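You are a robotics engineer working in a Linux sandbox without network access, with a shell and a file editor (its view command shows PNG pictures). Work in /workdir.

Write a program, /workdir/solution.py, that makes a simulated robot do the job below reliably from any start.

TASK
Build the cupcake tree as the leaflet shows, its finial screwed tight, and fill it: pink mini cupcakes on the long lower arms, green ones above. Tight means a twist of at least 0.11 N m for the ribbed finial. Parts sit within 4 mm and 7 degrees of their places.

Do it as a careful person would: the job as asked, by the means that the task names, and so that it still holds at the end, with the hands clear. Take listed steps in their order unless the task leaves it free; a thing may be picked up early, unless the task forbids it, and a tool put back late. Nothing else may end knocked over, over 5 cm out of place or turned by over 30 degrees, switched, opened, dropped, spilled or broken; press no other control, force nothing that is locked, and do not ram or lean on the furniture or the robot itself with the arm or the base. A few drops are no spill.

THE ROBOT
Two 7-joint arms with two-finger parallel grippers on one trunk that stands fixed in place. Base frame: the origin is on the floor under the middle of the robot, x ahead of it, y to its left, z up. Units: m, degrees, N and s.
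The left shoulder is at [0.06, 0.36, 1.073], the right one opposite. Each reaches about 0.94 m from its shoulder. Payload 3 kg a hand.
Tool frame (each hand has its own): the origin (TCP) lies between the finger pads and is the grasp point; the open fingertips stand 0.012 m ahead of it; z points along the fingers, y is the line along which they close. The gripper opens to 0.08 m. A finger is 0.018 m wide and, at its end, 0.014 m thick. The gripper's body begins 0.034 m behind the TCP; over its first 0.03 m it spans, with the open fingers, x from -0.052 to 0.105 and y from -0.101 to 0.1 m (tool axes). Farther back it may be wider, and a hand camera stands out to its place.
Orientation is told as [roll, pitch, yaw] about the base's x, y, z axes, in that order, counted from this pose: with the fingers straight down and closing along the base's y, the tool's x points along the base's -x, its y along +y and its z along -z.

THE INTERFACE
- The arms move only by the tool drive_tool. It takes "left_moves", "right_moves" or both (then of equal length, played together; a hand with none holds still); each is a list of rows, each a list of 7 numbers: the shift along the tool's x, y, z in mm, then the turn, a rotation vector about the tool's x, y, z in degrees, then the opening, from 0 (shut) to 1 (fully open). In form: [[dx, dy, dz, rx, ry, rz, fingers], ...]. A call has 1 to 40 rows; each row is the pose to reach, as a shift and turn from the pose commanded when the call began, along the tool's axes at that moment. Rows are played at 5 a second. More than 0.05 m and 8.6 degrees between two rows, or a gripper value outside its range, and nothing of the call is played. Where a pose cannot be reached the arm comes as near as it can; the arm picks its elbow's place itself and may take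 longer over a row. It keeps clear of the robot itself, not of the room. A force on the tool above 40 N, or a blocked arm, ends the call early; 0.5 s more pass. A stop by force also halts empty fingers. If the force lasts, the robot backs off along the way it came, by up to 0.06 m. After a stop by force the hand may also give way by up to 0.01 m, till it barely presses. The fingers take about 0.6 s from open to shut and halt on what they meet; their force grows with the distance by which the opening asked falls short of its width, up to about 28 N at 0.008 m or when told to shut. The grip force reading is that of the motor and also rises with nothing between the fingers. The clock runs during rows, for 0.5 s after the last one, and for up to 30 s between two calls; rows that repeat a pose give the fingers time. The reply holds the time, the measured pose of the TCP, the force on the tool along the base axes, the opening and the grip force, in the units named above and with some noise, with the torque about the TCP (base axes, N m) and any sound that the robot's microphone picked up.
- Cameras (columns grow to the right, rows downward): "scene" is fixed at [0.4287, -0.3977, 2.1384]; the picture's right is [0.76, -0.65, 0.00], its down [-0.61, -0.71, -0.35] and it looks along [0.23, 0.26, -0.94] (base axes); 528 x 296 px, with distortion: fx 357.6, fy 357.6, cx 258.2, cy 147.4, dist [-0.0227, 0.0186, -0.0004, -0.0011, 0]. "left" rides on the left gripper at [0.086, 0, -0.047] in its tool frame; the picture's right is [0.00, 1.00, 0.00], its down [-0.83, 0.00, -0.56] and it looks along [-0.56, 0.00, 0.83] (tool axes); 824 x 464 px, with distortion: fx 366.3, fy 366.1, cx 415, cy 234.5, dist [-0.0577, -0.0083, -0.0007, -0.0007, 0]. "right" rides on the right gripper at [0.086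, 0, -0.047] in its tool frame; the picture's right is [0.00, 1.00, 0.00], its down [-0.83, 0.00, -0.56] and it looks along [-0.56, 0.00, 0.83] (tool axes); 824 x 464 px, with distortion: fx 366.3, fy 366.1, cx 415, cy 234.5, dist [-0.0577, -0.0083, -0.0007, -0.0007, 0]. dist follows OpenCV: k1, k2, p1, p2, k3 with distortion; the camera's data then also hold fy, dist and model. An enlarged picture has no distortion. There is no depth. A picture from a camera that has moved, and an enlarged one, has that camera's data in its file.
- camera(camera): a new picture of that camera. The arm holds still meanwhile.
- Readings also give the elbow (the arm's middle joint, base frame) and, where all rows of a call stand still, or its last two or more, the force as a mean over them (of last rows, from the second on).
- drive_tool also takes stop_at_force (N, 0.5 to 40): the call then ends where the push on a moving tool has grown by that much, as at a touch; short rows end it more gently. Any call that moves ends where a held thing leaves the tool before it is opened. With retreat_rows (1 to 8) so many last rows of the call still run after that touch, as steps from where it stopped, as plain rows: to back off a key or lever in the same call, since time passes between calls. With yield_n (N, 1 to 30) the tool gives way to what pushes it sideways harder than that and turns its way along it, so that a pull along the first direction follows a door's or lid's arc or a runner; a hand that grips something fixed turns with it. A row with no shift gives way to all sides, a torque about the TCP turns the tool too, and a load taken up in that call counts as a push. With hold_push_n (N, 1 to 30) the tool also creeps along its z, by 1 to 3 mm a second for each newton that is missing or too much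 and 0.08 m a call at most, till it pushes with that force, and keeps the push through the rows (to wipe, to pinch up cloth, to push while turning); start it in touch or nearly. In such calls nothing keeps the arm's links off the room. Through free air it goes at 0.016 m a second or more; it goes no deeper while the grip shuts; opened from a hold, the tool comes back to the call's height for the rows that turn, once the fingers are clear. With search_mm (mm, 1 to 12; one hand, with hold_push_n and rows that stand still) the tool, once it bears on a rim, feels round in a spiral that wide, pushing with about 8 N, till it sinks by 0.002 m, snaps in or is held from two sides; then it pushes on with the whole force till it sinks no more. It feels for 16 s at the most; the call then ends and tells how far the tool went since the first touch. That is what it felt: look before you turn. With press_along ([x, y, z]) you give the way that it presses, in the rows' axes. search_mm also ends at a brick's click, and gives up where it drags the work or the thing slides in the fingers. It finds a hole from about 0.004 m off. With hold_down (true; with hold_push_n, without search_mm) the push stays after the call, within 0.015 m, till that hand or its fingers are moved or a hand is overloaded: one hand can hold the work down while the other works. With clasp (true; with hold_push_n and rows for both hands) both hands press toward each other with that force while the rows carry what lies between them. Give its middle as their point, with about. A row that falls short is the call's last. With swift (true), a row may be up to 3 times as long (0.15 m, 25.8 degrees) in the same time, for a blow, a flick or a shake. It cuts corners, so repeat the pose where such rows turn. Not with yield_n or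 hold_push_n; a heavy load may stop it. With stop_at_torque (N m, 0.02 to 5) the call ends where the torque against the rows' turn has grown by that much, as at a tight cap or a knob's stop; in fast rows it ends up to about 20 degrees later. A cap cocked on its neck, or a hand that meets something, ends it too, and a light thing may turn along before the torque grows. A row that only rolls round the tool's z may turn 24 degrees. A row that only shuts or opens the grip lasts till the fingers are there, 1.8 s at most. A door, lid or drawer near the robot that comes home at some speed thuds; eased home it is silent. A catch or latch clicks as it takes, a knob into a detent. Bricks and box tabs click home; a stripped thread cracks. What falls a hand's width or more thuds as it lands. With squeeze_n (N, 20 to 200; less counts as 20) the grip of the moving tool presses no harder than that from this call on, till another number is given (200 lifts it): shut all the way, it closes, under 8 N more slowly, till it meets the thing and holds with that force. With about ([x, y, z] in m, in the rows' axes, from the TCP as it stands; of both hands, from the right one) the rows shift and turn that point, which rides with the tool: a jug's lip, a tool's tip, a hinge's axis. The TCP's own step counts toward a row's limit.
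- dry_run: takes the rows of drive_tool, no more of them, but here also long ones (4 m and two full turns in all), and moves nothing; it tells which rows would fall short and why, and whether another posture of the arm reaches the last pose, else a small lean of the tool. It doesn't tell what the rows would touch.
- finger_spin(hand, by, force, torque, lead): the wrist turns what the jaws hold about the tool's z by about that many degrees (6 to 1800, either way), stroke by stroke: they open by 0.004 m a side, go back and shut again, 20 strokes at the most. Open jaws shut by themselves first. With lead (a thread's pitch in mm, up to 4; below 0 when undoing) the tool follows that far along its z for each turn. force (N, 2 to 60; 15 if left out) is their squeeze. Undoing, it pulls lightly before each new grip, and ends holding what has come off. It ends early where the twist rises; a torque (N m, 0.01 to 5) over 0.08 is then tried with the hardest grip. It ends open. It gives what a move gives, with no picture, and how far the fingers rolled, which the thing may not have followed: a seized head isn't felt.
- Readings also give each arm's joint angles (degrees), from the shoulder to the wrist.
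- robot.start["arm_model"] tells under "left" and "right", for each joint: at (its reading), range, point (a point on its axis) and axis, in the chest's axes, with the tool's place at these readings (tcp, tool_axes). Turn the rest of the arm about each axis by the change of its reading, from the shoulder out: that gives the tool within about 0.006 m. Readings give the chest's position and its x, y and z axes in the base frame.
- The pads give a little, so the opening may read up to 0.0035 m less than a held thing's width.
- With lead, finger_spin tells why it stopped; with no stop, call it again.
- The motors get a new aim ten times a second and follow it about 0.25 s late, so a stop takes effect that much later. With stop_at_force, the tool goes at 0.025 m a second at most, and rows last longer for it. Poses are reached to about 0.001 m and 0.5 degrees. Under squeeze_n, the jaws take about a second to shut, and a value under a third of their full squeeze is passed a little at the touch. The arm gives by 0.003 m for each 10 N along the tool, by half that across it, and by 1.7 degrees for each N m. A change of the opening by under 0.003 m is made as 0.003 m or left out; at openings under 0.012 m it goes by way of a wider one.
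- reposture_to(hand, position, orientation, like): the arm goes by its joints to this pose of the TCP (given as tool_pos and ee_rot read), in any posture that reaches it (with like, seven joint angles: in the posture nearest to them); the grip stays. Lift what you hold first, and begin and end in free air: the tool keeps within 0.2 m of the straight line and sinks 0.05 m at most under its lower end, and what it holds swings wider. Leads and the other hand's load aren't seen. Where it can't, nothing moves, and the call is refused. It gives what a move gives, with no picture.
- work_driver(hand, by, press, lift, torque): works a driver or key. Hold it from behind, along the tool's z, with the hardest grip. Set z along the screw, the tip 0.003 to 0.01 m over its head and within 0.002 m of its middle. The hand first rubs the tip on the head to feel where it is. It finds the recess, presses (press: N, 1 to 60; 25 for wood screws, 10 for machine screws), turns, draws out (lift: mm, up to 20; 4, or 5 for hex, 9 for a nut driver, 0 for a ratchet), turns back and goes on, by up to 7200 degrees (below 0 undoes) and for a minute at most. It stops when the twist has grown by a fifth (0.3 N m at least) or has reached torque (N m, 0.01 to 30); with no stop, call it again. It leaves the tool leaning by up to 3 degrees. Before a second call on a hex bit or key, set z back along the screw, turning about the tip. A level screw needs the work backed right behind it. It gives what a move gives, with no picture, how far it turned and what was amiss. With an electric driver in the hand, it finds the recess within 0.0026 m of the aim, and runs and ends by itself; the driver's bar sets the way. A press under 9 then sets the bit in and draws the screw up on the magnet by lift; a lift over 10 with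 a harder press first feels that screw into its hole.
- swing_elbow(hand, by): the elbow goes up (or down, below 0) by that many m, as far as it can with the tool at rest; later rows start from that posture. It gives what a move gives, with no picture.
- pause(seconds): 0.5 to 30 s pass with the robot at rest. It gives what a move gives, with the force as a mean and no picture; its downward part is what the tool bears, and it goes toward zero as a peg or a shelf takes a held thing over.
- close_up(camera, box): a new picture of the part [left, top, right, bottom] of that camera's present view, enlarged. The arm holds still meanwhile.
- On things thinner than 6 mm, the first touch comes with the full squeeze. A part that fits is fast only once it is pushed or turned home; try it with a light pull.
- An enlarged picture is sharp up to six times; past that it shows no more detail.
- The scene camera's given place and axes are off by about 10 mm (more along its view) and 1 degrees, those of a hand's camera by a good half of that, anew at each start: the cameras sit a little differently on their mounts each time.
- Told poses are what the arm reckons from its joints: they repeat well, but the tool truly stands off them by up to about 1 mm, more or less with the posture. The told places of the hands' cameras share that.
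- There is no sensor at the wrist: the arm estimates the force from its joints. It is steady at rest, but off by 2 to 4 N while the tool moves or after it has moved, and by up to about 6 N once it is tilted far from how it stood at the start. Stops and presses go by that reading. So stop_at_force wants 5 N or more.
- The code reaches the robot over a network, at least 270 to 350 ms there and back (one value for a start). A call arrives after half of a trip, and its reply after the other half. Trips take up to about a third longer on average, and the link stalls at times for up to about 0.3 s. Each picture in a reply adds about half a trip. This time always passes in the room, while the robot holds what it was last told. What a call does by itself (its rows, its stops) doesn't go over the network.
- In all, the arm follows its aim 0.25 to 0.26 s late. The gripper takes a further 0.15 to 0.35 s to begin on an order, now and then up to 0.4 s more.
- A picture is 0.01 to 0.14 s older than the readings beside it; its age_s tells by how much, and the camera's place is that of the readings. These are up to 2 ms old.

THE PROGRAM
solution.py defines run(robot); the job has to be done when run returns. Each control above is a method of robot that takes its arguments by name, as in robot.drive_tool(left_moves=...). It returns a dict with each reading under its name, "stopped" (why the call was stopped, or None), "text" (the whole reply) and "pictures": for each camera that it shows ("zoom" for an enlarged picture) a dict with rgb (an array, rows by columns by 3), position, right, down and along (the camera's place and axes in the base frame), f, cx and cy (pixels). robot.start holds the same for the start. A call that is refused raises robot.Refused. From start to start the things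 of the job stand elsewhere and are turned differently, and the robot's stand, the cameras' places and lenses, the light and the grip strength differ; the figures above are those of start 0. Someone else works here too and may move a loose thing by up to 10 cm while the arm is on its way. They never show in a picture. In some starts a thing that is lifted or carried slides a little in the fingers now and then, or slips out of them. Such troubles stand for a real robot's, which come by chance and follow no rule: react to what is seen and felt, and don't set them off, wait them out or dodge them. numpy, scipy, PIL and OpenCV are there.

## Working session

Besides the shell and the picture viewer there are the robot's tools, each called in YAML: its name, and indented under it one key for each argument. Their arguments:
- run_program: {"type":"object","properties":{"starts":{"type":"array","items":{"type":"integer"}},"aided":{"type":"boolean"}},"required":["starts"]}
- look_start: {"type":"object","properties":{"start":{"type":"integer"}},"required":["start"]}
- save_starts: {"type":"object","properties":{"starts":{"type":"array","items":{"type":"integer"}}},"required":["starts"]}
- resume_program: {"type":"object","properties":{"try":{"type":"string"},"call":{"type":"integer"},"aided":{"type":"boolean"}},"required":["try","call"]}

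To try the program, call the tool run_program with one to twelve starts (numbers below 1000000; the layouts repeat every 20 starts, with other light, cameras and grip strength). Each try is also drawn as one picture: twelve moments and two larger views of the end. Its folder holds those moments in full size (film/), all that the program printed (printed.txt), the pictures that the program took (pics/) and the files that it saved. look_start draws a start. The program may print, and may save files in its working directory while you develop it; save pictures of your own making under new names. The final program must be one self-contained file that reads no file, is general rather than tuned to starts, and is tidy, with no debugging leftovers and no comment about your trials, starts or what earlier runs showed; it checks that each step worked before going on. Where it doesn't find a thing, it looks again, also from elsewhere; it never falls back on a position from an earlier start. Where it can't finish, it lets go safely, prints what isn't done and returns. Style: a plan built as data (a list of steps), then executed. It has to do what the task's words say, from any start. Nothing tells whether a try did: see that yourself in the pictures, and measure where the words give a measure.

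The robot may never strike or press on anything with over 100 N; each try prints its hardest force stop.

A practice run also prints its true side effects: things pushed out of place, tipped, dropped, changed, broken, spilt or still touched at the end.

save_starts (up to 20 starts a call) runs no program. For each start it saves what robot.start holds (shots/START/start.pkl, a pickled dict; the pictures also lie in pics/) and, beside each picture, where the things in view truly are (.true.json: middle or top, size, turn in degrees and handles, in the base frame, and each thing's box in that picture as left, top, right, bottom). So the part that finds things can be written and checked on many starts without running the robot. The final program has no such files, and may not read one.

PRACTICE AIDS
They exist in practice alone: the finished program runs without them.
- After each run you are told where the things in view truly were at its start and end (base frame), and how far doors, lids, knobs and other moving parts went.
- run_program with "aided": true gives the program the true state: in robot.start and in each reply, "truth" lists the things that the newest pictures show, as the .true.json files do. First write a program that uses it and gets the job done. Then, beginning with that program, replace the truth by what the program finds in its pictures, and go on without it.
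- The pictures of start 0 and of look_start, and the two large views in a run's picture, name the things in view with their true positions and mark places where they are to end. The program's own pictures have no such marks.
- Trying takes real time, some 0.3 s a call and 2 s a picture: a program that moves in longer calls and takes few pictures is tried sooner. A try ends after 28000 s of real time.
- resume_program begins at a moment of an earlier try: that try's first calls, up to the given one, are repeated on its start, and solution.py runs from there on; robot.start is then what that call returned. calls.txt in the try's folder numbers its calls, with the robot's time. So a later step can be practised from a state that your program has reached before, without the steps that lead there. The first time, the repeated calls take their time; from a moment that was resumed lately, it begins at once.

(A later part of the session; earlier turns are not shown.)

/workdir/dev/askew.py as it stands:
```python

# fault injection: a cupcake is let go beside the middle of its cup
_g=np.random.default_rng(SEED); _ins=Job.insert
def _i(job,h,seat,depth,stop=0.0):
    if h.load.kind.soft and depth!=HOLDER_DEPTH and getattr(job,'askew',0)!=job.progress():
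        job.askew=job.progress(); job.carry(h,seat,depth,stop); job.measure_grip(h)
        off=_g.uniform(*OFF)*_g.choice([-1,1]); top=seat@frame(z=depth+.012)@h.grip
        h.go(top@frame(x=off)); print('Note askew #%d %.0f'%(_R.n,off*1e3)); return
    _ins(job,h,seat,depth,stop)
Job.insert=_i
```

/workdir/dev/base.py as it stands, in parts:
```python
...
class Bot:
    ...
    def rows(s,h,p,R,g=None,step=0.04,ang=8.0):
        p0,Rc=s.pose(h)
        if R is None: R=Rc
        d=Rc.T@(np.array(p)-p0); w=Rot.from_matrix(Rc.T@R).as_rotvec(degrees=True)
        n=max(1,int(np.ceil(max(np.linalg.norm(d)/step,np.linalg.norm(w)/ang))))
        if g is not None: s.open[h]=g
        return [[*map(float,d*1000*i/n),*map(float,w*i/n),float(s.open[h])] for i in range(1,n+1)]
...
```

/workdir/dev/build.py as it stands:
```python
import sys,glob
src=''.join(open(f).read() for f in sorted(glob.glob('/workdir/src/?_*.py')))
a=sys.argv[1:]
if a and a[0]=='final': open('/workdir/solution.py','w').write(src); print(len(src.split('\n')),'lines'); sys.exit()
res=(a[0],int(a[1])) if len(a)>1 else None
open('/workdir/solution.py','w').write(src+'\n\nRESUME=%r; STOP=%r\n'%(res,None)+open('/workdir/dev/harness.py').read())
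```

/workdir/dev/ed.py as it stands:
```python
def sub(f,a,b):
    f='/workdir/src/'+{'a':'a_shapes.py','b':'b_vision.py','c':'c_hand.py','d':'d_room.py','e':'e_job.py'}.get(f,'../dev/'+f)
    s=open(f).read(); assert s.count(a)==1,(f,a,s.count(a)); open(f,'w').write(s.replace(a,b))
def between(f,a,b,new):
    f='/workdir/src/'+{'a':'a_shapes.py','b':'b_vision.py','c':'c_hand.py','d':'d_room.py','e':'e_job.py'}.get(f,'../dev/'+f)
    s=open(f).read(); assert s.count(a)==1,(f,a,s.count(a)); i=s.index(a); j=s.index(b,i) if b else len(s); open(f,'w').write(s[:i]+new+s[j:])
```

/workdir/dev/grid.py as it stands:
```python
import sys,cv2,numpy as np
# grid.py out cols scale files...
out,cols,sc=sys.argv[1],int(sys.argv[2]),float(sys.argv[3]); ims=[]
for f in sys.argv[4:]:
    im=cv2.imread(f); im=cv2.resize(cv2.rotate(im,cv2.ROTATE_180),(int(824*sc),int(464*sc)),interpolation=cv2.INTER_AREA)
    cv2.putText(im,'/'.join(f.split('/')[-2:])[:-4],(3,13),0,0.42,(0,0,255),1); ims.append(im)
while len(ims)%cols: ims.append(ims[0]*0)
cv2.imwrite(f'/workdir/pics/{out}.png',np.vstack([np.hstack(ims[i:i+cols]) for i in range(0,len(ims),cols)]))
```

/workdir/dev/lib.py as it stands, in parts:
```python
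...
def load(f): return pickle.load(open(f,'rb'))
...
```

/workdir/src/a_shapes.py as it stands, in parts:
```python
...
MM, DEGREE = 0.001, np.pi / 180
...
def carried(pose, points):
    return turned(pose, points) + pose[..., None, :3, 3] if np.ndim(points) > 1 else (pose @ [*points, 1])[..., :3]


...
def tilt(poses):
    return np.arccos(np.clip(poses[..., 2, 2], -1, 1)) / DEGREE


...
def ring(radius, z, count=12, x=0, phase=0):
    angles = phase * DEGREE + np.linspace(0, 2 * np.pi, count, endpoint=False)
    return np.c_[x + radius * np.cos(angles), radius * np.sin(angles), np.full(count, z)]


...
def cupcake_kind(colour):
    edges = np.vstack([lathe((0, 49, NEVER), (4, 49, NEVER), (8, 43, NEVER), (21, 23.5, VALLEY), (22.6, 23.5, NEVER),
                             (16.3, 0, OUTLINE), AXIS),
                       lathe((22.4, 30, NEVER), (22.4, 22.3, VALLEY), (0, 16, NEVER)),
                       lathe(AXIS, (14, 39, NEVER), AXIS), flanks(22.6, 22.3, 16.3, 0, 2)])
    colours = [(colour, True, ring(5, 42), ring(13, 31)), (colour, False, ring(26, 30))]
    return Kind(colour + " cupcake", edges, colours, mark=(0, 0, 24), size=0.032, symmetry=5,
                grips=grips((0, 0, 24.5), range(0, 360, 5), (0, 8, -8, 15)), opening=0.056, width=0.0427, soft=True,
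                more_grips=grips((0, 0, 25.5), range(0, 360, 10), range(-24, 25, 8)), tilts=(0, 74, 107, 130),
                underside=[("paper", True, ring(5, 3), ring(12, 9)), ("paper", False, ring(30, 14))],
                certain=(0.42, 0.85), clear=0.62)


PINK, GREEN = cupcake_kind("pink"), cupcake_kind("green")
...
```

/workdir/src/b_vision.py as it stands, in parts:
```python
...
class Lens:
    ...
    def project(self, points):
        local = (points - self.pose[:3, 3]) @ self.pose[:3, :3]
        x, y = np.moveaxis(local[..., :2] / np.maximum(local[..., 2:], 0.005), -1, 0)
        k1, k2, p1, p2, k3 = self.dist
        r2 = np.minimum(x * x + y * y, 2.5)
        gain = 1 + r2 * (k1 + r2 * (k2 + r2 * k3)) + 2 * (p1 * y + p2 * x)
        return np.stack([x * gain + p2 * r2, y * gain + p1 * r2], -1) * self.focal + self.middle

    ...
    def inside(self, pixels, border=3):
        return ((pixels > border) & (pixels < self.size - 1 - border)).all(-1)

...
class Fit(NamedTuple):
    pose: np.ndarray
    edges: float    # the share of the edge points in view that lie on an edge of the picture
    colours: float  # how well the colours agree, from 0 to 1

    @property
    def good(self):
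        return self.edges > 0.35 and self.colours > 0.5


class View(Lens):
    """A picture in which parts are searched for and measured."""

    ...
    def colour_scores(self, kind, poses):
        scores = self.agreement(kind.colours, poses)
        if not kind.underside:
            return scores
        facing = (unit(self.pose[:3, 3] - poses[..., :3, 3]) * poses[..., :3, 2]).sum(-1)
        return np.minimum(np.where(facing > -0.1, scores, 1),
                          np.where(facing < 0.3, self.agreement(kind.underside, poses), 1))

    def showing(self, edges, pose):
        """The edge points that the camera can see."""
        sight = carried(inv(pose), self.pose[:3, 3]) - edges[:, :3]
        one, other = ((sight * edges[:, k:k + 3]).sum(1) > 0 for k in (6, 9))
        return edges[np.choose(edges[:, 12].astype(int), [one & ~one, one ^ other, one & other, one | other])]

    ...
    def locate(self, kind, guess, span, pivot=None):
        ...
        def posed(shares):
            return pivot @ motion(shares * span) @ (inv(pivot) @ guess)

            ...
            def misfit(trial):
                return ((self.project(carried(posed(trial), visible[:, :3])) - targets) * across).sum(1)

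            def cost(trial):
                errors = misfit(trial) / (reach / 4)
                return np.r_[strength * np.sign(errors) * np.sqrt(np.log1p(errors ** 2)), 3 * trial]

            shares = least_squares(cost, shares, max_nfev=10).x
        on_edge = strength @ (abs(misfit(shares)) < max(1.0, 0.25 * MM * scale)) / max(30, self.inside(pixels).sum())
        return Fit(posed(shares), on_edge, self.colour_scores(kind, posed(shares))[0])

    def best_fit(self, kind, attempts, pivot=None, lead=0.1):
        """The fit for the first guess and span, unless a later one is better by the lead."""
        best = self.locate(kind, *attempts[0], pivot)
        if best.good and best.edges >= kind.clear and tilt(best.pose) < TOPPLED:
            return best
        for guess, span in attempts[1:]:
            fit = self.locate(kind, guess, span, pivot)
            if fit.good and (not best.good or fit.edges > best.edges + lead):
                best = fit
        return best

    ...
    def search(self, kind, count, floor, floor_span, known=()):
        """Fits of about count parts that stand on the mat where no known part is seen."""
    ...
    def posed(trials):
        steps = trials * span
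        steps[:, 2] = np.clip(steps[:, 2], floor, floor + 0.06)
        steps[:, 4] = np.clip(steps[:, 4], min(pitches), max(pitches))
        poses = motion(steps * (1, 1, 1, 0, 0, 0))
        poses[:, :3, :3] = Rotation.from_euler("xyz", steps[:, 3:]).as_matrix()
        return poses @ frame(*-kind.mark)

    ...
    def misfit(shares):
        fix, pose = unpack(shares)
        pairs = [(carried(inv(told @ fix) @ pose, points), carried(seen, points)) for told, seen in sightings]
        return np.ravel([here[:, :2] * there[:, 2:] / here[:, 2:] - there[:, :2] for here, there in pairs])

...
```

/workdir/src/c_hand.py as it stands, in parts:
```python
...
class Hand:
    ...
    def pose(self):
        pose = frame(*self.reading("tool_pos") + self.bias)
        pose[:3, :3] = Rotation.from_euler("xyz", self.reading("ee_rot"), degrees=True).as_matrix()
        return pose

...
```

View /workdir/pics/g.png

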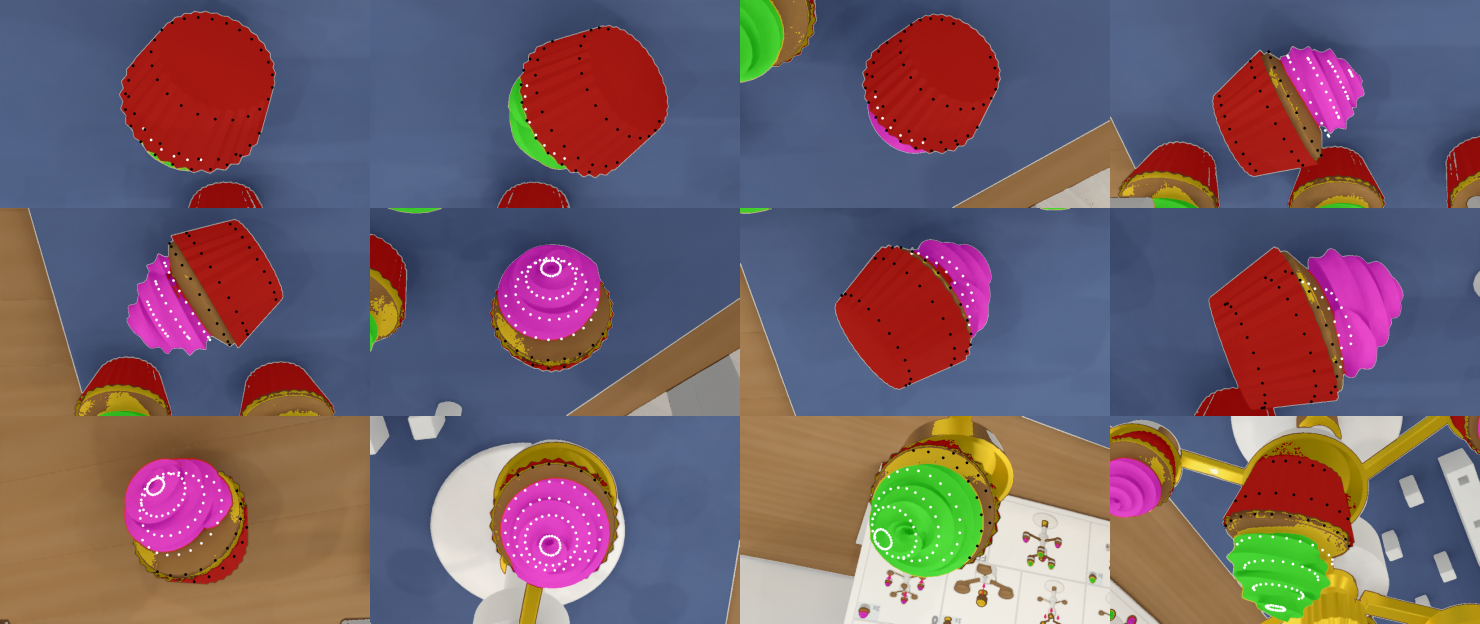

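```bash
cd /workdir/dev; cat > t38.py <<'E'
from lib import *
R=load('/tmp/fits.pk')
def err(p,t): return norm(carried(p,np.array([0,0,.0243]))-t['centre'])*1e3+abs(tilt(p)-t['tilt'])/2.5
try: D=load('/tmp/feat.pk')
except Exception:
    D=[]
    FR=np.vstack([ring(17.5,28),ring(14,37),ring(8,44),ring(3,49)])*MM; PA=np.vstack([ring(22.3,22.5,24),ring(16.3,0,24)])*MM; SP=np.vstack([ring(21,25,24),ring(21,22,24)])*MM
    for f,t,F in R:
        d=load(f); k=PINK if 'pink' in f else GREEN; v=View(d['pic'],d['fix'],d['white']); rows=[]
        fm=v.masks[k.name.split()[0]][::4,::4]
        for p,e,c in F:
            lab=np.zeros(fm.shape,np.uint8); order=[(PA,2),(SP,3),(FR,1)]
            if carried(inv(p),v.pose[:3,3])[2]<.024: order=order[::-1]
            for P,l in order: cv2.fillConvexPoly(lab,cv2.convexHull((v.project(carried(p,P))/4).clip(-999,999).astype(np.int32)),l)
            near=cv2.dilate(lab,np.ones((15,15)))>0
            wrong=((lab==1)!=fm)&near
            rows.append((err(p,t),e,c,len(v.showing(k.edges,p)),v.colour_scores(k,p).prod(),wrong.sum()/max(1,(lab>0).sum()),(v.masks['mat'][::4,::4]&(lab>0)).sum()/max(1,(lab>0).sum())))
        D.append(np.array(rows))
    pickle.dump(D,open('/tmp/feat.pk','wb'))
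def run(score,lead,clear=.62):
    bad=[];E=[]
    for (f,t,F),a in zip(R,D):
        s=score(a); good=(a[:,1]>.35)&(a[:,2]>.5); b=0
        if not(good[0] and a[0,1]>=clear and tilt(F[0][0])<40):
            for i in range(1,len(a)):
                if good[i] and(not good[b] or s[i]>s[b]+lead): b=i
        E.append(a[b,0])
    E=np.array(E); return (E>6).sum(),(E>10).sum(),(E>20).sum(),(E[81:]>3).sum()
print('oracle',[sum(a[:,0].min()>x for a in D) for x in(6,10,20)])
for lead in(.1,.05):
  print('lead',lead)
  print('edges',run(lambda a:a[:,1],lead))
  for w in(.3,.5,1): print('count',w,run(lambda a:a[:,1]*(a[:,3]/100)**w,lead))
  for w in(.3,.6,1): print('colprod',w,run(lambda a:a[:,1]+w*a[:,4],lead))
  for w in(1,2,4): print('render',w,run(lambda a:a[:,1]-w*(a[:,5]+a[:,6]),lead), 'count',run(lambda a:a[:,1]*(a[:,3]/100)**.5-w*(a[:,5]+a[:,6]),lead))
E
python3 t38.py
```

```text
oracle [np.int64(9), np.int64(4), np.int64(0)]
lead 0.1
edges (np.int64(25), np.int64(14), np.int64(8), np.int64(0))
count 0.3 (np.int64(19), np.int64(9), np.int64(5), np.int64(0))
count 0.5 (np.int64(17), np.int64(8), np.int64(5), np.int64(0))
count 1 (np.int64(20), np.int64(13), np.int64(7), np.int64(0))
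colprod 0.3 (np.int64(26), np.int64(14), np.int64(10), np.int64(0))
colprod 0.6 (np.int64(31), np.int64(18), np.int64(12), np.int64(0))
colprod 1 (np.int64(44), np.int64(23), np.int64(13), np.int64(0))
render 1 (np.int64(19), np.int64(9), np.int64(5), np.int64(0)) count (np.int64(16), np.int64(7), np.int64(4), np.int64(0))
render 2 (np.int64(18), np.int64(9), np.int64(5), np.int64(0)) count (np.int64(16), np.int64(7), np.int64(4), np.int64(0))
render 4 (np.int64(17), np.int64(8), np.int64(4), np.int64(0)) count (np.int64(15), np.int64(6), np.int64(4), np.int64(0))
lead 0.05
edges (np.int64(28), np.int64(19), np.int64(12), np.int64(0))
count 0.3 (np.int64(22), np.int64(10), np.int64(5), np.int64(0))
count 0.5 (np.int64(21), np.int64(9), np.int64(4), np.int64(0))
count 1 (np.int64(21), np.int64(11), np.int64(6), np.int64(0))
colprod 0.3 (np.int64(30), np.int64(19), np.int64(12), np.int64(0))
colprod 0.6 (np.int64(37), np.int64(24), np.int64(13), np.int64(0))
colprod 1 (np.int64(44), np.int64(23), np.int64(13), np.int64(0))
render 1 (np.int64(22), np.int64(12), np.int64(6), np.int64(0)) count (np.int64(17), np.int64(7), np.int64(3), np.int64(0))
render 2 (np.int64(19), np.int64(10), np.int64(6), np.int64(0)) count (np.int64(16), np.int64(6), np.int64(4), np.int64(0))
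render 4 (np.int64(20), np.int64(9), np.int64(5), np.int64(0)) count (np.int64(17), np.int64(6), np.int64(4), np.int64(0))
```

```bash
cd /workdir/dev; python3 - <<'E'
from ed import *
sub('b','''    colours: float  # how well the colours agree, from 0 to 1
''','''    colours: float  # how well the colours agree, from 0 to 1
    points: int = 0  # how many edge points are in view
''')
sub('b','''    edges: float    # the share''','''    edges: float     # the share''')
sub('b','''    colours: float  # how well the colours agree, from 0 to 1''','''    colours: float   # how well the colours agree, from 0 to 1''')
sub('b','''        return self.edges > 0.35 and self.colours > 0.5
''','''        return self.edges > 0.35 and self.colours > 0.5

    def beats(self, other, lead):
        return self.good and (not other.good or self.edges * np.sqrt(self.points / other.points) > other.edges + lead)
''')
sub('b','''        on_edge = strength @ (abs(misfit(shares)) < max(1.0, 0.25 * MM * scale)) / max(30, self.inside(pixels).sum())
        return Fit(posed(shares), on_edge, self.colour_scores(kind, posed(shares))[0])''','''        in_view = max(30, self.inside(pixels).sum())
        on_edge = strength @ (abs(misfit(shares)) < max(1.0, 0.25 * MM * scale))
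        return Fit(posed(shares), on_edge / in_view, self.colour_scores(kind, posed(shares))[0], in_view)''')
sub('b','''            if fit.good and (not best.good or fit.edges > best.edges + lead):
                best = fit
''','''            best = fit if fit.beats(best, lead) else best
''')
sub('a','tilts=(0, 74, 107, 130)','tilts=(0, 30, 74, 107, 130)')
sub('a','certain=(0.42, 0.85), clear=0.62','certain=(0.42, 0.85), clear=0.65')
E
grep -n "tilts" ../src/*.py; cat > t39.py <<'E'
from lib import *
import collections
# scores of seated cakes in all full runs
S=collections.defaultdict(list)
import re
for f in glob.glob('../runs/04[2]*/log.txt')+glob.glob('../runs/024*/log.txt'):
    L=open(f).read().split('\n')
    for l,n in zip(L,L[1:]):
        m=re.search(r'#\d+ (.*?) e([\d.]+) c([\d.]+) moved',l)
        if m: S[m.group(1).replace('pink ','').replace('green ',''),n.startswith('==')].append(float(m.group(2)))
for k,a in sorted(S.items()): print(k,len(a),np.quantile(a,[0,.05,.25,.5,.9]))
E
python3 t39.py
```

```text
../src/a_shapes.py:180:    tilts: tuple = ()   # how it may be pitched when it has fallen
../src/a_shapes.py:198:        if not self.tilts:
../src/a_shapes.py:202:                   for pitch in self.tilts for turn in (range(0, 360, 30) if self.rolls and pitch else [0])]
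../src/a_shapes.py:275:                opening=0.018, width=0.0072, rest=0.03, hover=hover, tilts=(8, 22, 36, 50),
../src/a_shapes.py:289:    tilts=(0, 90, 136), clear=0.65)
../src/a_shapes.py:300:                more_grips=grips((0, 0, 25.5), range(0, 360, 10), range(-24, 25, 8)), tilts=(0, 30, 74, 107, 130),
../src/b_vision.py:287:    span, pitches = spread(15, 15, 15, 10, 25, 90), [pitch * DEGREE for pitch in kind.tilts if pitch]
../src/e_job.py:139:        if kind.tilts and lacking(kind, room.parts):
('cupcake', False) 177 [0.47 0.67 0.72 0.74 0.8 ]
('cupcake', True) 56 [0.38 0.67 0.72 0.74 0.81]
('cupcake held', False) 140 [0.61 0.71 0.81 0.88 0.95]
('finial', False) 30 [0.5  0.52 0.56 0.59 0.75]
('finial', True) 10 [0.57 0.57 0.59 0.68 0.79]
('finial held', False) 38 [0.33 0.4  0.58 0.69 0.87]
('foot', False) 80 [0.63 0.65 0.74 0.76 0.81]
('foot', True) 12 [0.63 0.69 0.75 0.77 0.78]
('hub', False) 233 [0.49 0.52 0.71 0.94 0.99]
('hub', True) 22 [0.67 0.67 0.7  0.84 0.99]
('hub held', False) 46 [0.78 0.79 0.88 0.92 0.96]
('long arm', False) 189 [0.42 0.5  0.81 0.88 0.96]
('long arm', True) 34 [0.84 0.88 0.91 0.94 1.  ]
('long arm held', False) 74 [0.58 0.78 0.82 0.84 0.88]
('post', False) 44 [0.58 0.68 0.76 0.79 0.84]
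('post', True) 11 [0.39 0.53 0.7  0.73 0.79]
('post held', False) 47 [0.33 0.66 0.73 0.77 0.79]
('short arm', False) 69 [0.36 0.82 0.88 0.91 0.98]
('short arm', True) 30 [0.89 0.89 0.91 0.93 0.96]
('short arm held', False) 83 [0.28 0.6  0.76 0.82 0.92]
```

```bash
cd /workdir; python3 dev/build.py 024_start17 342; (echo "SEED=2; OFF=(.005,.010)"; cat dev/askew.py) >> solution.py
```

```text
(no output)
```

resume_program:
  try: "024_start17"
  call: 342
  aided: true

```text
start 17: the program ran to its end; ended at 2304 s after 816 calls; force stops 0; side effects: none; picture: runs/047_start17/film.png
truly, at the start (base frame, m): cupcake tree foot middle [0.795, -0.05, 0.77], turned -60.0 degrees; six-sided post middle [0.855, -0.21, 0.858], turned -90.0 degrees; arm hub middle [0.655, -0.19, 0.79], turned -90.0 degrees; long cup arm middle [0.71, 0.322, 0.778], turned 0.0 degrees; pink mini cupcake middle [0.655, -0.272, 0.774], turned -90.0 degrees; long cup arm middle [0.71, 0.214, 0.778], turned 0.0 degrees; pink mini cupcake middle [0.655, -0.347, 0.774], turned -90.0 degrees; long cup arm middle [0.71, 0.106, 0.778], turned 0.0 degrees; pink mini cupcake middle [0.655, -0.422, 0.774], turned -90.0 degrees; arm hub middle [0.743, -0.19, 0.79], turned -90.0 degrees; short cup arm middle [0.69, 0.268, 0.778], turned 0.0 degrees; green mini cupcake middle [0.73, -0.272, 0.774], turned -90.0 degrees; short cup arm middle [0.69, 0.16, 0.778], turned 0.0 degrees; green mini cupcake middle [0.73, -0.347, 0.774], turned -90.0 degrees; short cup arm middle [0.69, 0.052, 0.778], turned 0.0 degrees; green mini cupcake middle [0.73, -0.422, 0.774], turned -90.0 degrees
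truly, at the end (base frame, m): cupcake tree foot middle [0.751, -0.05, 0.77], turned -45.0 degrees; six-sided post middle [0.751, -0.05, 0.866], turned -106.0 degrees; arm hub middle [0.751, -0.05, 0.836], turned -46.0 degrees; long cup arm middle [0.677, -0.068, 0.873], turned -166.0 degrees; pink mini cupcake middle [0.643, -0.077, 0.911], turned 129.0 degrees; long cup arm middle [0.772, 0.023, 0.873], turned 74.0 degrees; pink mini cupcake middle [0.655, -0.347, 0.774], turned -90.0 degrees; long cup arm middle [0.803, -0.105, 0.873], turned -46.0 degrees; pink mini cupcake middle [0.782, 0.056, 0.914], turned -171.0 degrees; arm hub middle [0.751, -0.05, 0.916], turned -106.0 degrees; short cup arm middle [0.712, -0.01, 0.954], turned 134.0 degrees; green mini cupcake middle [0.73, -0.272, 0.774], turned -90.0 degrees; short cup arm middle [0.735, -0.104, 0.954], turned -106.0 degrees; green mini cupcake middle [0.73, -0.347, 0.774], turned -90.0 degrees; short cup arm middle [0.805, -0.037, 0.954], turned 14.0 degrees; green mini cupcake middle [0.73, -0.422, 0.774], turned -90.0 degrees
Note askew #357 -6
Setback: the pink cupcake has slid too far in the left hand
Setback: the left hand did not get where it should: out of reach
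Note askew #401 -9
Setback: a pink cupcake does not stay in its place
Setback: a pink cupcake does not stay in its place
Setback: a pink cupcake does not stay in its place
Not done: pink cupcakes, green cupcakes
calls 1158 time 2303.9 cpu 141 wall 2550
```

```bash
cd /workdir; grep -v "truth new\|pinch\|drive_tool\|arm e\|feel\|held e" runs/047_start17/log.txt | sed 's/moved \[[^]]*\]//' | cut -c1-170
```

```text
== pink cupcakes call 342 t 0
  pick left pink cupcake [641.19 -76.08 885.95] yaw 3 lean 0
  #347 pink cupcake e0.67 c1.00  err [-0.52 -0.07 -0.35] yaw -2.2 (true tilt 1) 
  holds w 0.0430 f 0.6 J [-104.  -56.  119.   77.   47.   74.   19.]
Note askew #357 -6
  #360 pink cupcake e0.66 c0.72  err [ 3.59 16.47 10.86] yaw 1.3 (true tilt 20) 
  #361 pink cupcake e0.67 c0.72  err [ 3.61 16.49 10.98] yaw 1.0 (true tilt 20) 
== pink cupcakes call 359 t 865
  pick left pink cupcake [783.47  70.12 901.89] yaw -109 lean 16
  #363 pink cupcake e0.57 c0.72  err [ 6.2  15.82 10.62] yaw 1.9 (true tilt 20) 
  holds w 0.0430 f 0.0 J [-140.  -67.  131.   36.   36.   90.  -95.]
Setback: the pink cupcake has slid too far in the left hand
  #377 holds_load False
  #379 follow failed: from [788.  72. 982.] hd -108 tilt 9 roll -42 [-139.9  -67.2  130.5   36.2   35.7   89.4  -94.7] to [ 788.   72. 1037.] hd -108 tilt 9 roll -41 at [
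Setback: the left hand did not get where it should: out of reach
  survey floor 0.7497 17 [('pin', 654, -349, 749, -125), ('gre', 727, -422, 751, -180), ('gre', 728, -347, 751, -157), ('gre', 731, -274, 749, 2), ('pin', 910, -67, 750, 
== pink cupcakes call 382 t 911
  pick right pink cupcake [ 827.41 -129.55  885.93] yaw 134 lean 8
  #389 pink cupcake e0.78 c1.00  err [-0.26  1.14 -0.03] yaw 0.6 (true tilt 1) 
  holds w 0.0432 f 0.6 J [   9.   59.   20.   46.  -23.   76. -109.]
Note askew #401 -9
  #404 pink cupcake e0.74 c1.00  err [-1.61  0.39 -0.03] yaw 1.1 (true tilt 22) 
  #405 pink cupcake e0.71 c1.00  err [-1.52  0.42  0.02] yaw 1.0 (true tilt 22) 
== pink cupcakes call 403 t 950
  pick right pink cupcake [632.62 -80.58 892.37] yaw 22 lean -8
  #407 pink cupcake e0.76 c1.00  err [-1.3   0.28 -0.15] yaw 0.4 (true tilt 22) 
  holds w 0.0423 f 0.9 J [19. 31.  9. 87. -6. 76.  8.]
  #423 pink cupcake e0.78 c1.00  err [-0.71  0.53 -0.75] yaw 1.9 (true tilt 1) 
== pink cupcakes call 422 t 980
  pick right pink cupcake [642.64 -76.27 885.96] yaw 23 lean 8
  #427 pink cupcake e0.77 c1.00  err [-0.85  0.68 -0.57] yaw 2.3 (true tilt 1) 
  holds w 0.0426 f 0.8 J [18. 27.  9. 95. -4. 65.  5.]
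  #442 pink cupcake e0.76 c1.00  err [-0.5   0.11  0.12] yaw 2.3 (true tilt 1) 
== pink cupcakes call 441 t 1015
  pick right pink cupcake [ 827.08 -130.52  885.82] yaw 133 lean 8
  #448 pink cupcake e0.79 c1.00  err [-0.36  0.12  0.26] yaw 2.1 (true tilt 1) 
  holds w 0.0428 f 1.0 J [  10.   59.   17.   45.  -22.   76. -109.]
  #465 pink cupcake e0.72 c1.00  err [-0.83  0.66 -0.94] yaw 1.7 (true tilt 1) 
== pink cupcakes call 464 t 1056
  pick right pink cupcake [642.62 -76.05 885.77] yaw 19 lean 8
  #469 pink cupcake e0.79 c1.00  err [-0.94  0.53 -0.69] yaw 2.0 (true tilt 1) 
  holds w 0.0430 f 0.3 J [19. 27.  8. 96. -2. 64.  8.]
  #484 pink cupcake e0.76 c1.00  err [-0.43  0.13  0.05] yaw 1.0 (true tilt 1) 
== pink cupcakes call 483 t 1090
  pick right pink cupcake [ 827.15 -129.57  885.75] yaw 133 lean 8
  #490 pink cupcake e0.78 c1.00  err [-0.33  0.    0.14] yaw 1.0 (true tilt 1) 
  holds w 0.0430 f 0.2 J [  11.   59.   16.   44.  -21.   76. -109.]
  #509 pink cupcake e0.75 c1.00  err [-0.78  0.89 -0.98] yaw 1.6 (true tilt 1) 
== pink cupcakes call 508 t 1134
  pick right pink cupcake [642.68 -75.89 885.73] yaw 19 lean 8
  #513 pink cupcake e0.77 c1.00  err [-0.78  0.75 -0.72] yaw 2.2 (true tilt 1) 
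  holds w 0.0430 f 0.4 J [20. 27.  7. 95. -3. 65.  8.]
  #529 pink cupcake e0.77 c1.00  err [0.12 0.69 0.11] yaw 1.7 (true tilt 1) 
== pink cupcakes call 528 t 1170
  pick right pink cupcake [ 827.7  -130.02  885.82] yaw 134 lean 8
  #535 pink cupcake e0.79 c1.00  err [-0.1   0.78  0.27] yaw 1.6 (true tilt 1) 
  holds w 0.0423 f 0.9 J [  11.   59.   16.   45.  -21.   76. -110.]
  #552 pink cupcake e0.73 c1.00  err [-0.81  0.04 -1.01] yaw 1.9 (true tilt 1) 
== pink cupcakes call 551 t 1211
  pick right pink cupcake [641.61 -75.66 885.69] yaw 24 lean 8
  #556 pink cupcake e0.77 c1.00  err [-0.64  0.16 -0.79] yaw 1.7 (true tilt 1) 
  holds w 0.0426 f 0.6 J [20. 27.  7. 96. -3. 64.  4.]
  #573 pink cupcake e0.75 c1.00  err [-0.52  0.3   0.23] yaw 1.3 (true tilt 1) 
== pink cupcakes call 572 t 1248
  pick right pink cupcake [ 827.   -129.27  885.94] yaw 133 lean 8
  #579 pink cupcake e0.72 c1.00  err [-0.38  0.39  0.22] yaw 1.5 (true tilt 1) 
  holds w 0.0428 f 1.1 J [  10.   58.   17.   45.  -21.   76. -110.]
  #594 pink cupcake e0.80 c1.00  err [-1.25  0.93 -1.02] yaw 1.6 (true tilt 1) 
== pink cupcakes call 593 t 1287
  pick right pink cupcake [642.25 -75.78 885.69] yaw 24 lean 8
  #598 pink cupcake e0.77 c1.00  err [-1.29  0.89 -0.8 ] yaw 1.5 (true tilt 1) 
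  holds w 0.0430 f 0.1 J [19. 27.  8. 96. -3. 64.  4.]
  #615 pink cupcake e0.81 c1.00  err [-0.56  0.94  0.05] yaw 1.3 (true tilt 1) 
== pink cupcakes call 614 t 1324
  pick right pink cupcake [ 827.07 -129.79  885.75] yaw 133 lean 8
  #621 pink cupcake e0.79 c1.00  err [-0.47  1.01  0.08] yaw 1.3 (true tilt 1) 
  holds w 0.0430 f 0.7 J [  11.   60.   16.   43.  -21.   77. -110.]
  #638 pink cupcake e0.78 c1.00  err [-0.77  1.09 -0.97] yaw 1.4 (true tilt 1) 
Setback: a pink cupcake does not stay in its place
  survey floor 0.7497 17 [('pin', 654, -349, 749, -125), ('gre', 727, -422, 751, -180), ('gre', 728, -347, 751, -157), ('gre', 731, -274, 749, 2), ('pin', 910, -67, 750, 
== pink cupcakes call 641 t 1372
  pick right pink cupcake [642.64 -75.73 885.73] yaw 18 lean 8
  #647 pink cupcake e0.77 c1.00  err [-0.53  0.93 -0.87] yaw 1.5 (true tilt 1) 
  holds w 0.0432 f 0.4 J [21. 27.  6. 96. -2. 64.  8.]
  #663 pink cupcake e0.77 c1.00  err [0.17 0.92 0.14] yaw 1.5 (true tilt 1) 
== pink cupcakes call 662 t 1412
  pick right pink cupcake [ 826.84 -129.77  885.84] yaw 134 lean 8
  #669 pink cupcake e0.80 c1.00  err [0.13 0.74 0.06] yaw 1.5 (true tilt 1) 
  holds w 0.0423 f 0.8 J [  11.   58.   16.   46.  -21.   75. -109.]
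  #686 pink cupcake e0.76 c1.00  err [-0.31  0.97 -0.98] yaw -2.4 (true tilt 1) 
== pink cupcakes call 685 t 1454
  pick right pink cupcake [643.13 -75.82 885.72] yaw 19 lean 8
  #690 pink cupcake e0.77 c1.00  err [-0.56  0.89 -0.86] yaw -2.4 (true tilt 1) 
  holds w 0.0426 f 0.4 J [20. 27.  6. 95. -2. 65.  9.]
  #709 pink cupcake e0.78 c1.00  err [-0.44  0.61 -0.17] yaw 2.0 (true tilt 1) 
== pink cupcakes call 708 t 1493
  pick right pink cupcake [ 828.15 -130.1   885.54] yaw 133 lean 8
  #715 pink cupcake e0.75 c1.00  err [-0.61  0.61 -0.03] yaw 2.0 (true tilt 1) 
  holds w 0.0428 f 0.9 J [  11.   59.   16.   44.  -21.   76. -109.]
  #732 pink cupcake e0.79 c1.00  err [-0.96  1.   -0.87] yaw 2.5 (true tilt 1) 
== pink cupcakes call 731 t 1534
  pick right pink cupcake [642.47 -75.78 885.83] yaw 18 lean 8
  #736 pink cupcake e0.78 c1.00  err [-1.04  0.97 -0.82] yaw -2.4 (true tilt 1) 
  holds w 0.0430 f 1.5 J [20. 27.  7. 96. -2. 64.  9.]
  #752 pink cupcake e0.75 c1.00  err [-0.81  0.74  0.03] yaw 2.3 (true tilt 1) 
== pink cupcakes call 751 t 1570
  pick right pink cupcake [ 826.84 -129.95  885.74] yaw 133 lean 8
  #758 pink cupcake e0.80 c1.00  err [-0.58  0.66  0.19] yaw 2.2 (true tilt 1) 
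  holds w 0.0430 f 0.6 J [  11.   58.   16.   46.  -21.   75. -109.]
  #775 pink cupcake e0.71 c1.00  err [-0.92  0.79 -0.99] yaw 2.3 (true tilt 1) 
== pink cupcakes call 774 t 1610
  pick right pink cupcake [642.53 -75.99 885.71] yaw 23 lean 8
  #779 pink cupcake e0.77 c1.00  err [-1.03  0.77 -0.82] yaw -1.6 (true tilt 1) 
  holds w 0.0423 f 0.3 J [19. 27.  8. 95. -3. 65.  4.]
  #795 pink cupcake e0.76 c1.00  err [ 0.01  0.39 -0.  ] yaw -1.7 (true tilt 1) 
== pink cupcakes call 794 t 1646
  pick right pink cupcake [ 826.61 -130.25  885.71] yaw 133 lean 8
  #801 pink cupcake e0.71 c1.00  err [0.07 0.71 0.19] yaw -1.9 (true tilt 1) 
  holds w 0.0426 f 1.0 J [  10.   58.   16.   46.  -21.   75. -109.]
  #816 pink cupcake e0.77 c1.00  err [-0.68  0.06 -0.97] yaw -0.4 (true tilt 1) 
== pink cupcakes call 815 t 1684
  pick right pink cupcake [642.83 -75.67 885.73] yaw 19 lean 8
  #820 pink cupcake e0.76 c1.00  err [-0.9   0.17 -0.77] yaw -0.5 (true tilt 1) 
  holds w 0.0426 f 0.4 J [20. 27.  7. 96. -3. 64.  9.]
  #835 pink cupcake e0.77 c1.00  err [-0.31  0.71 -0.08] yaw -0.3 (true tilt 1) 
== pink cupcakes call 834 t 1719
  pick right pink cupcake [ 827.33 -129.93  885.63] yaw 134 lean 8
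  #841 pink cupcake e0.74 c1.00  err [-0.48  0.99  0.17] yaw -0.2 (true tilt 1) 
  holds w 0.0428 f 0.6 J [  10.   58.   17.   47.  -21.   74. -110.]
  #857 pink cupcake e0.81 c1.00  err [-0.9   0.1  -1.04] yaw 1.6 (true tilt 1) 
== pink cupcakes call 856 t 1759
  pick right pink cupcake [642.66 -75.65 885.67] yaw 19 lean 8
  #861 pink cupcake e0.77 c1.00  err [-0.75 -0.09 -0.63] yaw 1.6 (true tilt 1) 
  holds w 0.0430 f 0.4 J [20. 27.  7. 96. -2. 64.  8.]
  #878 pink cupcake e0.79 c1.00  err [-0.09  0.74  0.19] yaw 2.1 (true tilt 1) 
== pink cupcakes call 877 t 1796
  pick right pink cupcake [ 827.58 -129.85  885.9 ] yaw 134 lean 8
  #884 pink cupcake e0.77 c1.00  err [-0.12  0.72  0.2 ] yaw 2.2 (true tilt 1) 
  holds w 0.0430 f 0.6 J [  10.   58.   17.   46.  -21.   75. -110.]
  #901 pink cupcake e0.76 c1.00  err [-0.86  1.02 -0.82] yaw 2.3 (true tilt 1) 
Setback: a pink cupcake does not stay in its place
  survey floor 0.7497 17 [('pin', 654, -349, 749, -125), ('gre', 727, -422, 751, -180), ('gre', 728, -347, 751, -157), ('gre', 731, -274, 749, 2), ('pin', 910, -67, 750, 
== pink cupcakes call 904 t 1843
  pick right pink cupcake [642.63 -75.74 885.89] yaw 23 lean 8
  #910 pink cupcake e0.81 c1.00  err [-0.93  1.06 -0.75] yaw 2.4 (true tilt 1) 
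  holds w 0.0430 f 0.1 J [21. 27.  6. 96. -2. 64.  4.]
  #926 pink cupcake e0.75 c1.00  err [-1.16  0.36  0.06] yaw 1.3 (true tilt 1) 
== pink cupcakes call 925 t 1884
  pick right pink cupcake [ 827.48 -130.27  885.77] yaw 133 lean 8
  #932 pink cupcake e0.83 c1.00  err [-0.75  0.32  0.13] yaw 1.1 (true tilt 1) 
  holds w 0.0423 f 0.6 J [  11.   59.   16.   45.  -20.   75. -110.]
  #947 pink cupcake e0.74 c1.00  err [-0.92  0.05 -0.86] yaw 1.7 (true tilt 1) 
== pink cupcakes call 946 t 1922
  pick right pink cupcake [642.53 -75.76 885.84] yaw 19 lean 8
  #951 pink cupcake e0.76 c1.00  err [-0.97  0.15 -0.69] yaw 1.9 (true tilt 1) 
  holds w 0.0426 f 0.9 J [20. 27.  6. 96. -2. 64.  8.]
  #967 pink cupcake e0.78 c1.00  err [-0.24  0.84  0.18] yaw 1.2 (true tilt 1) 
== pink cupcakes call 966 t 1958
  pick right pink cupcake [ 828.53 -130.92  885.88] yaw 133 lean 8
  #973 pink cupcake e0.78 c1.00  err [-0.25  0.88  0.33] yaw 1.1 (true tilt 1) 
  holds w 0.0428 f 1.1 J [  11.   59.   16.   45.  -21.   76. -109.]
  #988 pink cupcake e0.77 c1.00  err [-0.41 -0.15 -0.94] yaw 0.4 (true tilt 1) 
== pink cupcakes call 987 t 1997
  pick right pink cupcake [642.   -75.92 885.77] yaw 23 lean 8
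  #992 pink cupcake e0.76 c1.00  err [-0.38 -0.01 -0.75] yaw -0.2 (true tilt 1) 
  holds w 0.0428 f 0.6 J [20. 27.  7. 96. -3. 64.  5.]
  #1008 pink cupcake e0.81 c1.00  err [-0.54  0.3   0.1 ] yaw -0.8 (true tilt 1) 
== pink cupcakes call 1007 t 2033
  pick right pink cupcake [ 828.   -130.33  885.8 ] yaw 133 lean 8
  #1014 pink cupcake e0.71 c1.00  err [-0.55  0.26  0.29] yaw -0.7 (true tilt 1) 
  holds w 0.0430 f 1.3 J [  11.   59.   16.   44.  -20.   76. -110.]
  #1031 pink cupcake e0.79 c1.00  err [-0.25  0.87 -0.93] yaw -0.8 (true tilt 1) 
== pink cupcakes call 1030 t 2074
  pick right pink cupcake [642.29 -75.93 885.77] yaw 23 lean 8
  #1035 pink cupcake e0.76 c1.00  err [-0.42  0.99 -0.68] yaw -1.0 (true tilt 1) 
  holds w 0.0432 f 0.3 J [20. 27.  7. 96. -3. 65.  5.]
  #1054 pink cupcake e0.81 c1.00  err [-0.82  0.06 -0.03] yaw -0.4 (true tilt 1) 
== pink cupcakes call 1053 t 2112
  pick right pink cupcake [ 826.84 -129.6   885.67] yaw 134 lean 8
  #1060 pink cupcake e0.76 c1.00  err [-0.65  0.16  0.23] yaw -0.4 (true tilt 1) 
  holds w 0.0423 f 0.4 J [  10.   58.   16.   46.  -21.   75. -110.]
  #1076 pink cupcake e0.75 c1.00  err [-0.76  0.7  -0.87] yaw -0.8 (true tilt 1) 
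== pink cupcakes call 1075 t 2152
  pick right pink cupcake [642.68 -76.12 885.83] yaw 23 lean 8
  #1080 pink cupcake e0.79 c1.00  err [-0.88  0.84 -0.66] yaw -0.8 (true tilt 1) 
  holds w 0.0426 f 0.8 J [20. 27.  7. 95. -3. 65.  5.]
  #1095 pink cupcake e0.76 c1.00  err [-0.4   0.1   0.15] yaw -0.6 (true tilt 1) 
== pink cupcakes call 1094 t 2186
  pick right pink cupcake [ 827.24 -129.5   885.85] yaw 133 lean 8
  #1101 pink cupcake e0.77 c1.00  err [-0.6   0.16  0.28] yaw -0.7 (true tilt 1) 
  holds w 0.0428 f 0.7 J [  11.   59.   16.   44.  -21.   76. -110.]
  #1117 pink cupcake e0.71 c1.00  err [-0.74  0.07 -0.88] yaw -0.5 (true tilt 1) 
== pink cupcakes call 1116 t 2226
  pick right pink cupcake [642.71 -75.74 885.83] yaw 19 lean 8
  #1121 pink cupcake e0.75 c1.00  err [-0.68 -0.03 -0.76] yaw -0.5 (true tilt 1) 
  holds w 0.0430 f 0.5 J [20. 27.  7. 96. -2. 64.  9.]
  #1136 pink cupcake e0.79 c1.00  err [-0.22  0.75  0.08] yaw -0.4 (true tilt 1) 
== pink cupcakes call 1135 t 2261
  pick right pink cupcake [ 827.44 -129.81  885.79] yaw 134 lean 8
  #1142 pink cupcake e0.75 c1.00  err [-0.21  0.78  0.36] yaw -0.7 (true tilt 1) 
  holds w 0.0430 f 0.6 J [  10.   58.   16.   46.  -21.   75. -110.]
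  #1157 pink cupcake e0.75 c1.00  err [-0.38  0.88 -0.76] yaw -0.8 (true tilt 1) 
Setback: a pink cupcake does not stay in its place
Not done: pink cupcakes, green cupcakes
```

```bash
cd /workdir/dev; R=../runs/047_start17; sed -n '/#360/,/== pink cupcakes call 382/p' $R/log.txt | grep -v "truth new" | cut -c1-200 | head -24; python3 grid.py g 3 0.6 $R/360_pink.jpg $R/363_pink.jpg $R/404_pink.jpg
```

```text
  #360 pink cupcake e0.66 c0.72 moved [14.6  1.4 16.3  3.4  5.5 -2. ] err [ 3.59 16.47 10.86] yaw 1.3 (true tilt 20) 
  #361 pink cupcake e0.67 c0.72 moved [ 0.  -0.   0.1  0.1  0.1 -0.3] err [ 3.61 16.49 10.98] yaw 1.0 (true tilt 20) 
== pink cupcakes call 359 t 865
  pick left pink cupcake [783.47  70.12 901.89] yaw -109 lean 16
  #363 pink cupcake e0.57 c0.72 moved [ 0.2 -2.7 -0.2 -0.2  0.5  0.9] err [ 6.2  15.82 10.62] yaw 1.9 (true tilt 20) 
  #367 feel 6 N False off [-0.03 -0.13 -0.66] F [-0.6  2.4  1.2] J7 -96 model -87
  #369 pinch 55.9>45.5:46.0(0.0) 46.0>43.7:43.0(0.0)
  holds w 0.0430 f 0.0 J [-140.  -67.  131.   36.   36.   90.  -95.]
  #371 pink cupcake held e0.56 c0.68 moved [-11.7  -0.4 -25.1   0.4  -2.1   0.3] err [ 9.49 30.96 42.37] yaw 2.1 (true tilt 20) 
Setback: the pink cupcake has slid too far in the left hand
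  #377 holds_load False
  #379 follow failed: from [788.  72. 982.] hd -108 tilt 9 roll -42 [-139.9  -67.2  130.5   36.2   35.7   89.4  -94.7] to [ 788.   72. 1037.] hd -108 tilt 9 roll -41 at [ 776.   76. 1036.] hd -108 til
Setback: the left hand did not get where it should: out of reach
  survey floor 0.7497 17 [('pin', 654, -349, 749, -125), ('gre', 727, -422, 751, -180), ('gre', 728, -347, 751, -157), ('gre', 731, -274, 749, 2), ('pin', 910, -67, 750, 9)]
== pink cupcakes call 382 t 911
```

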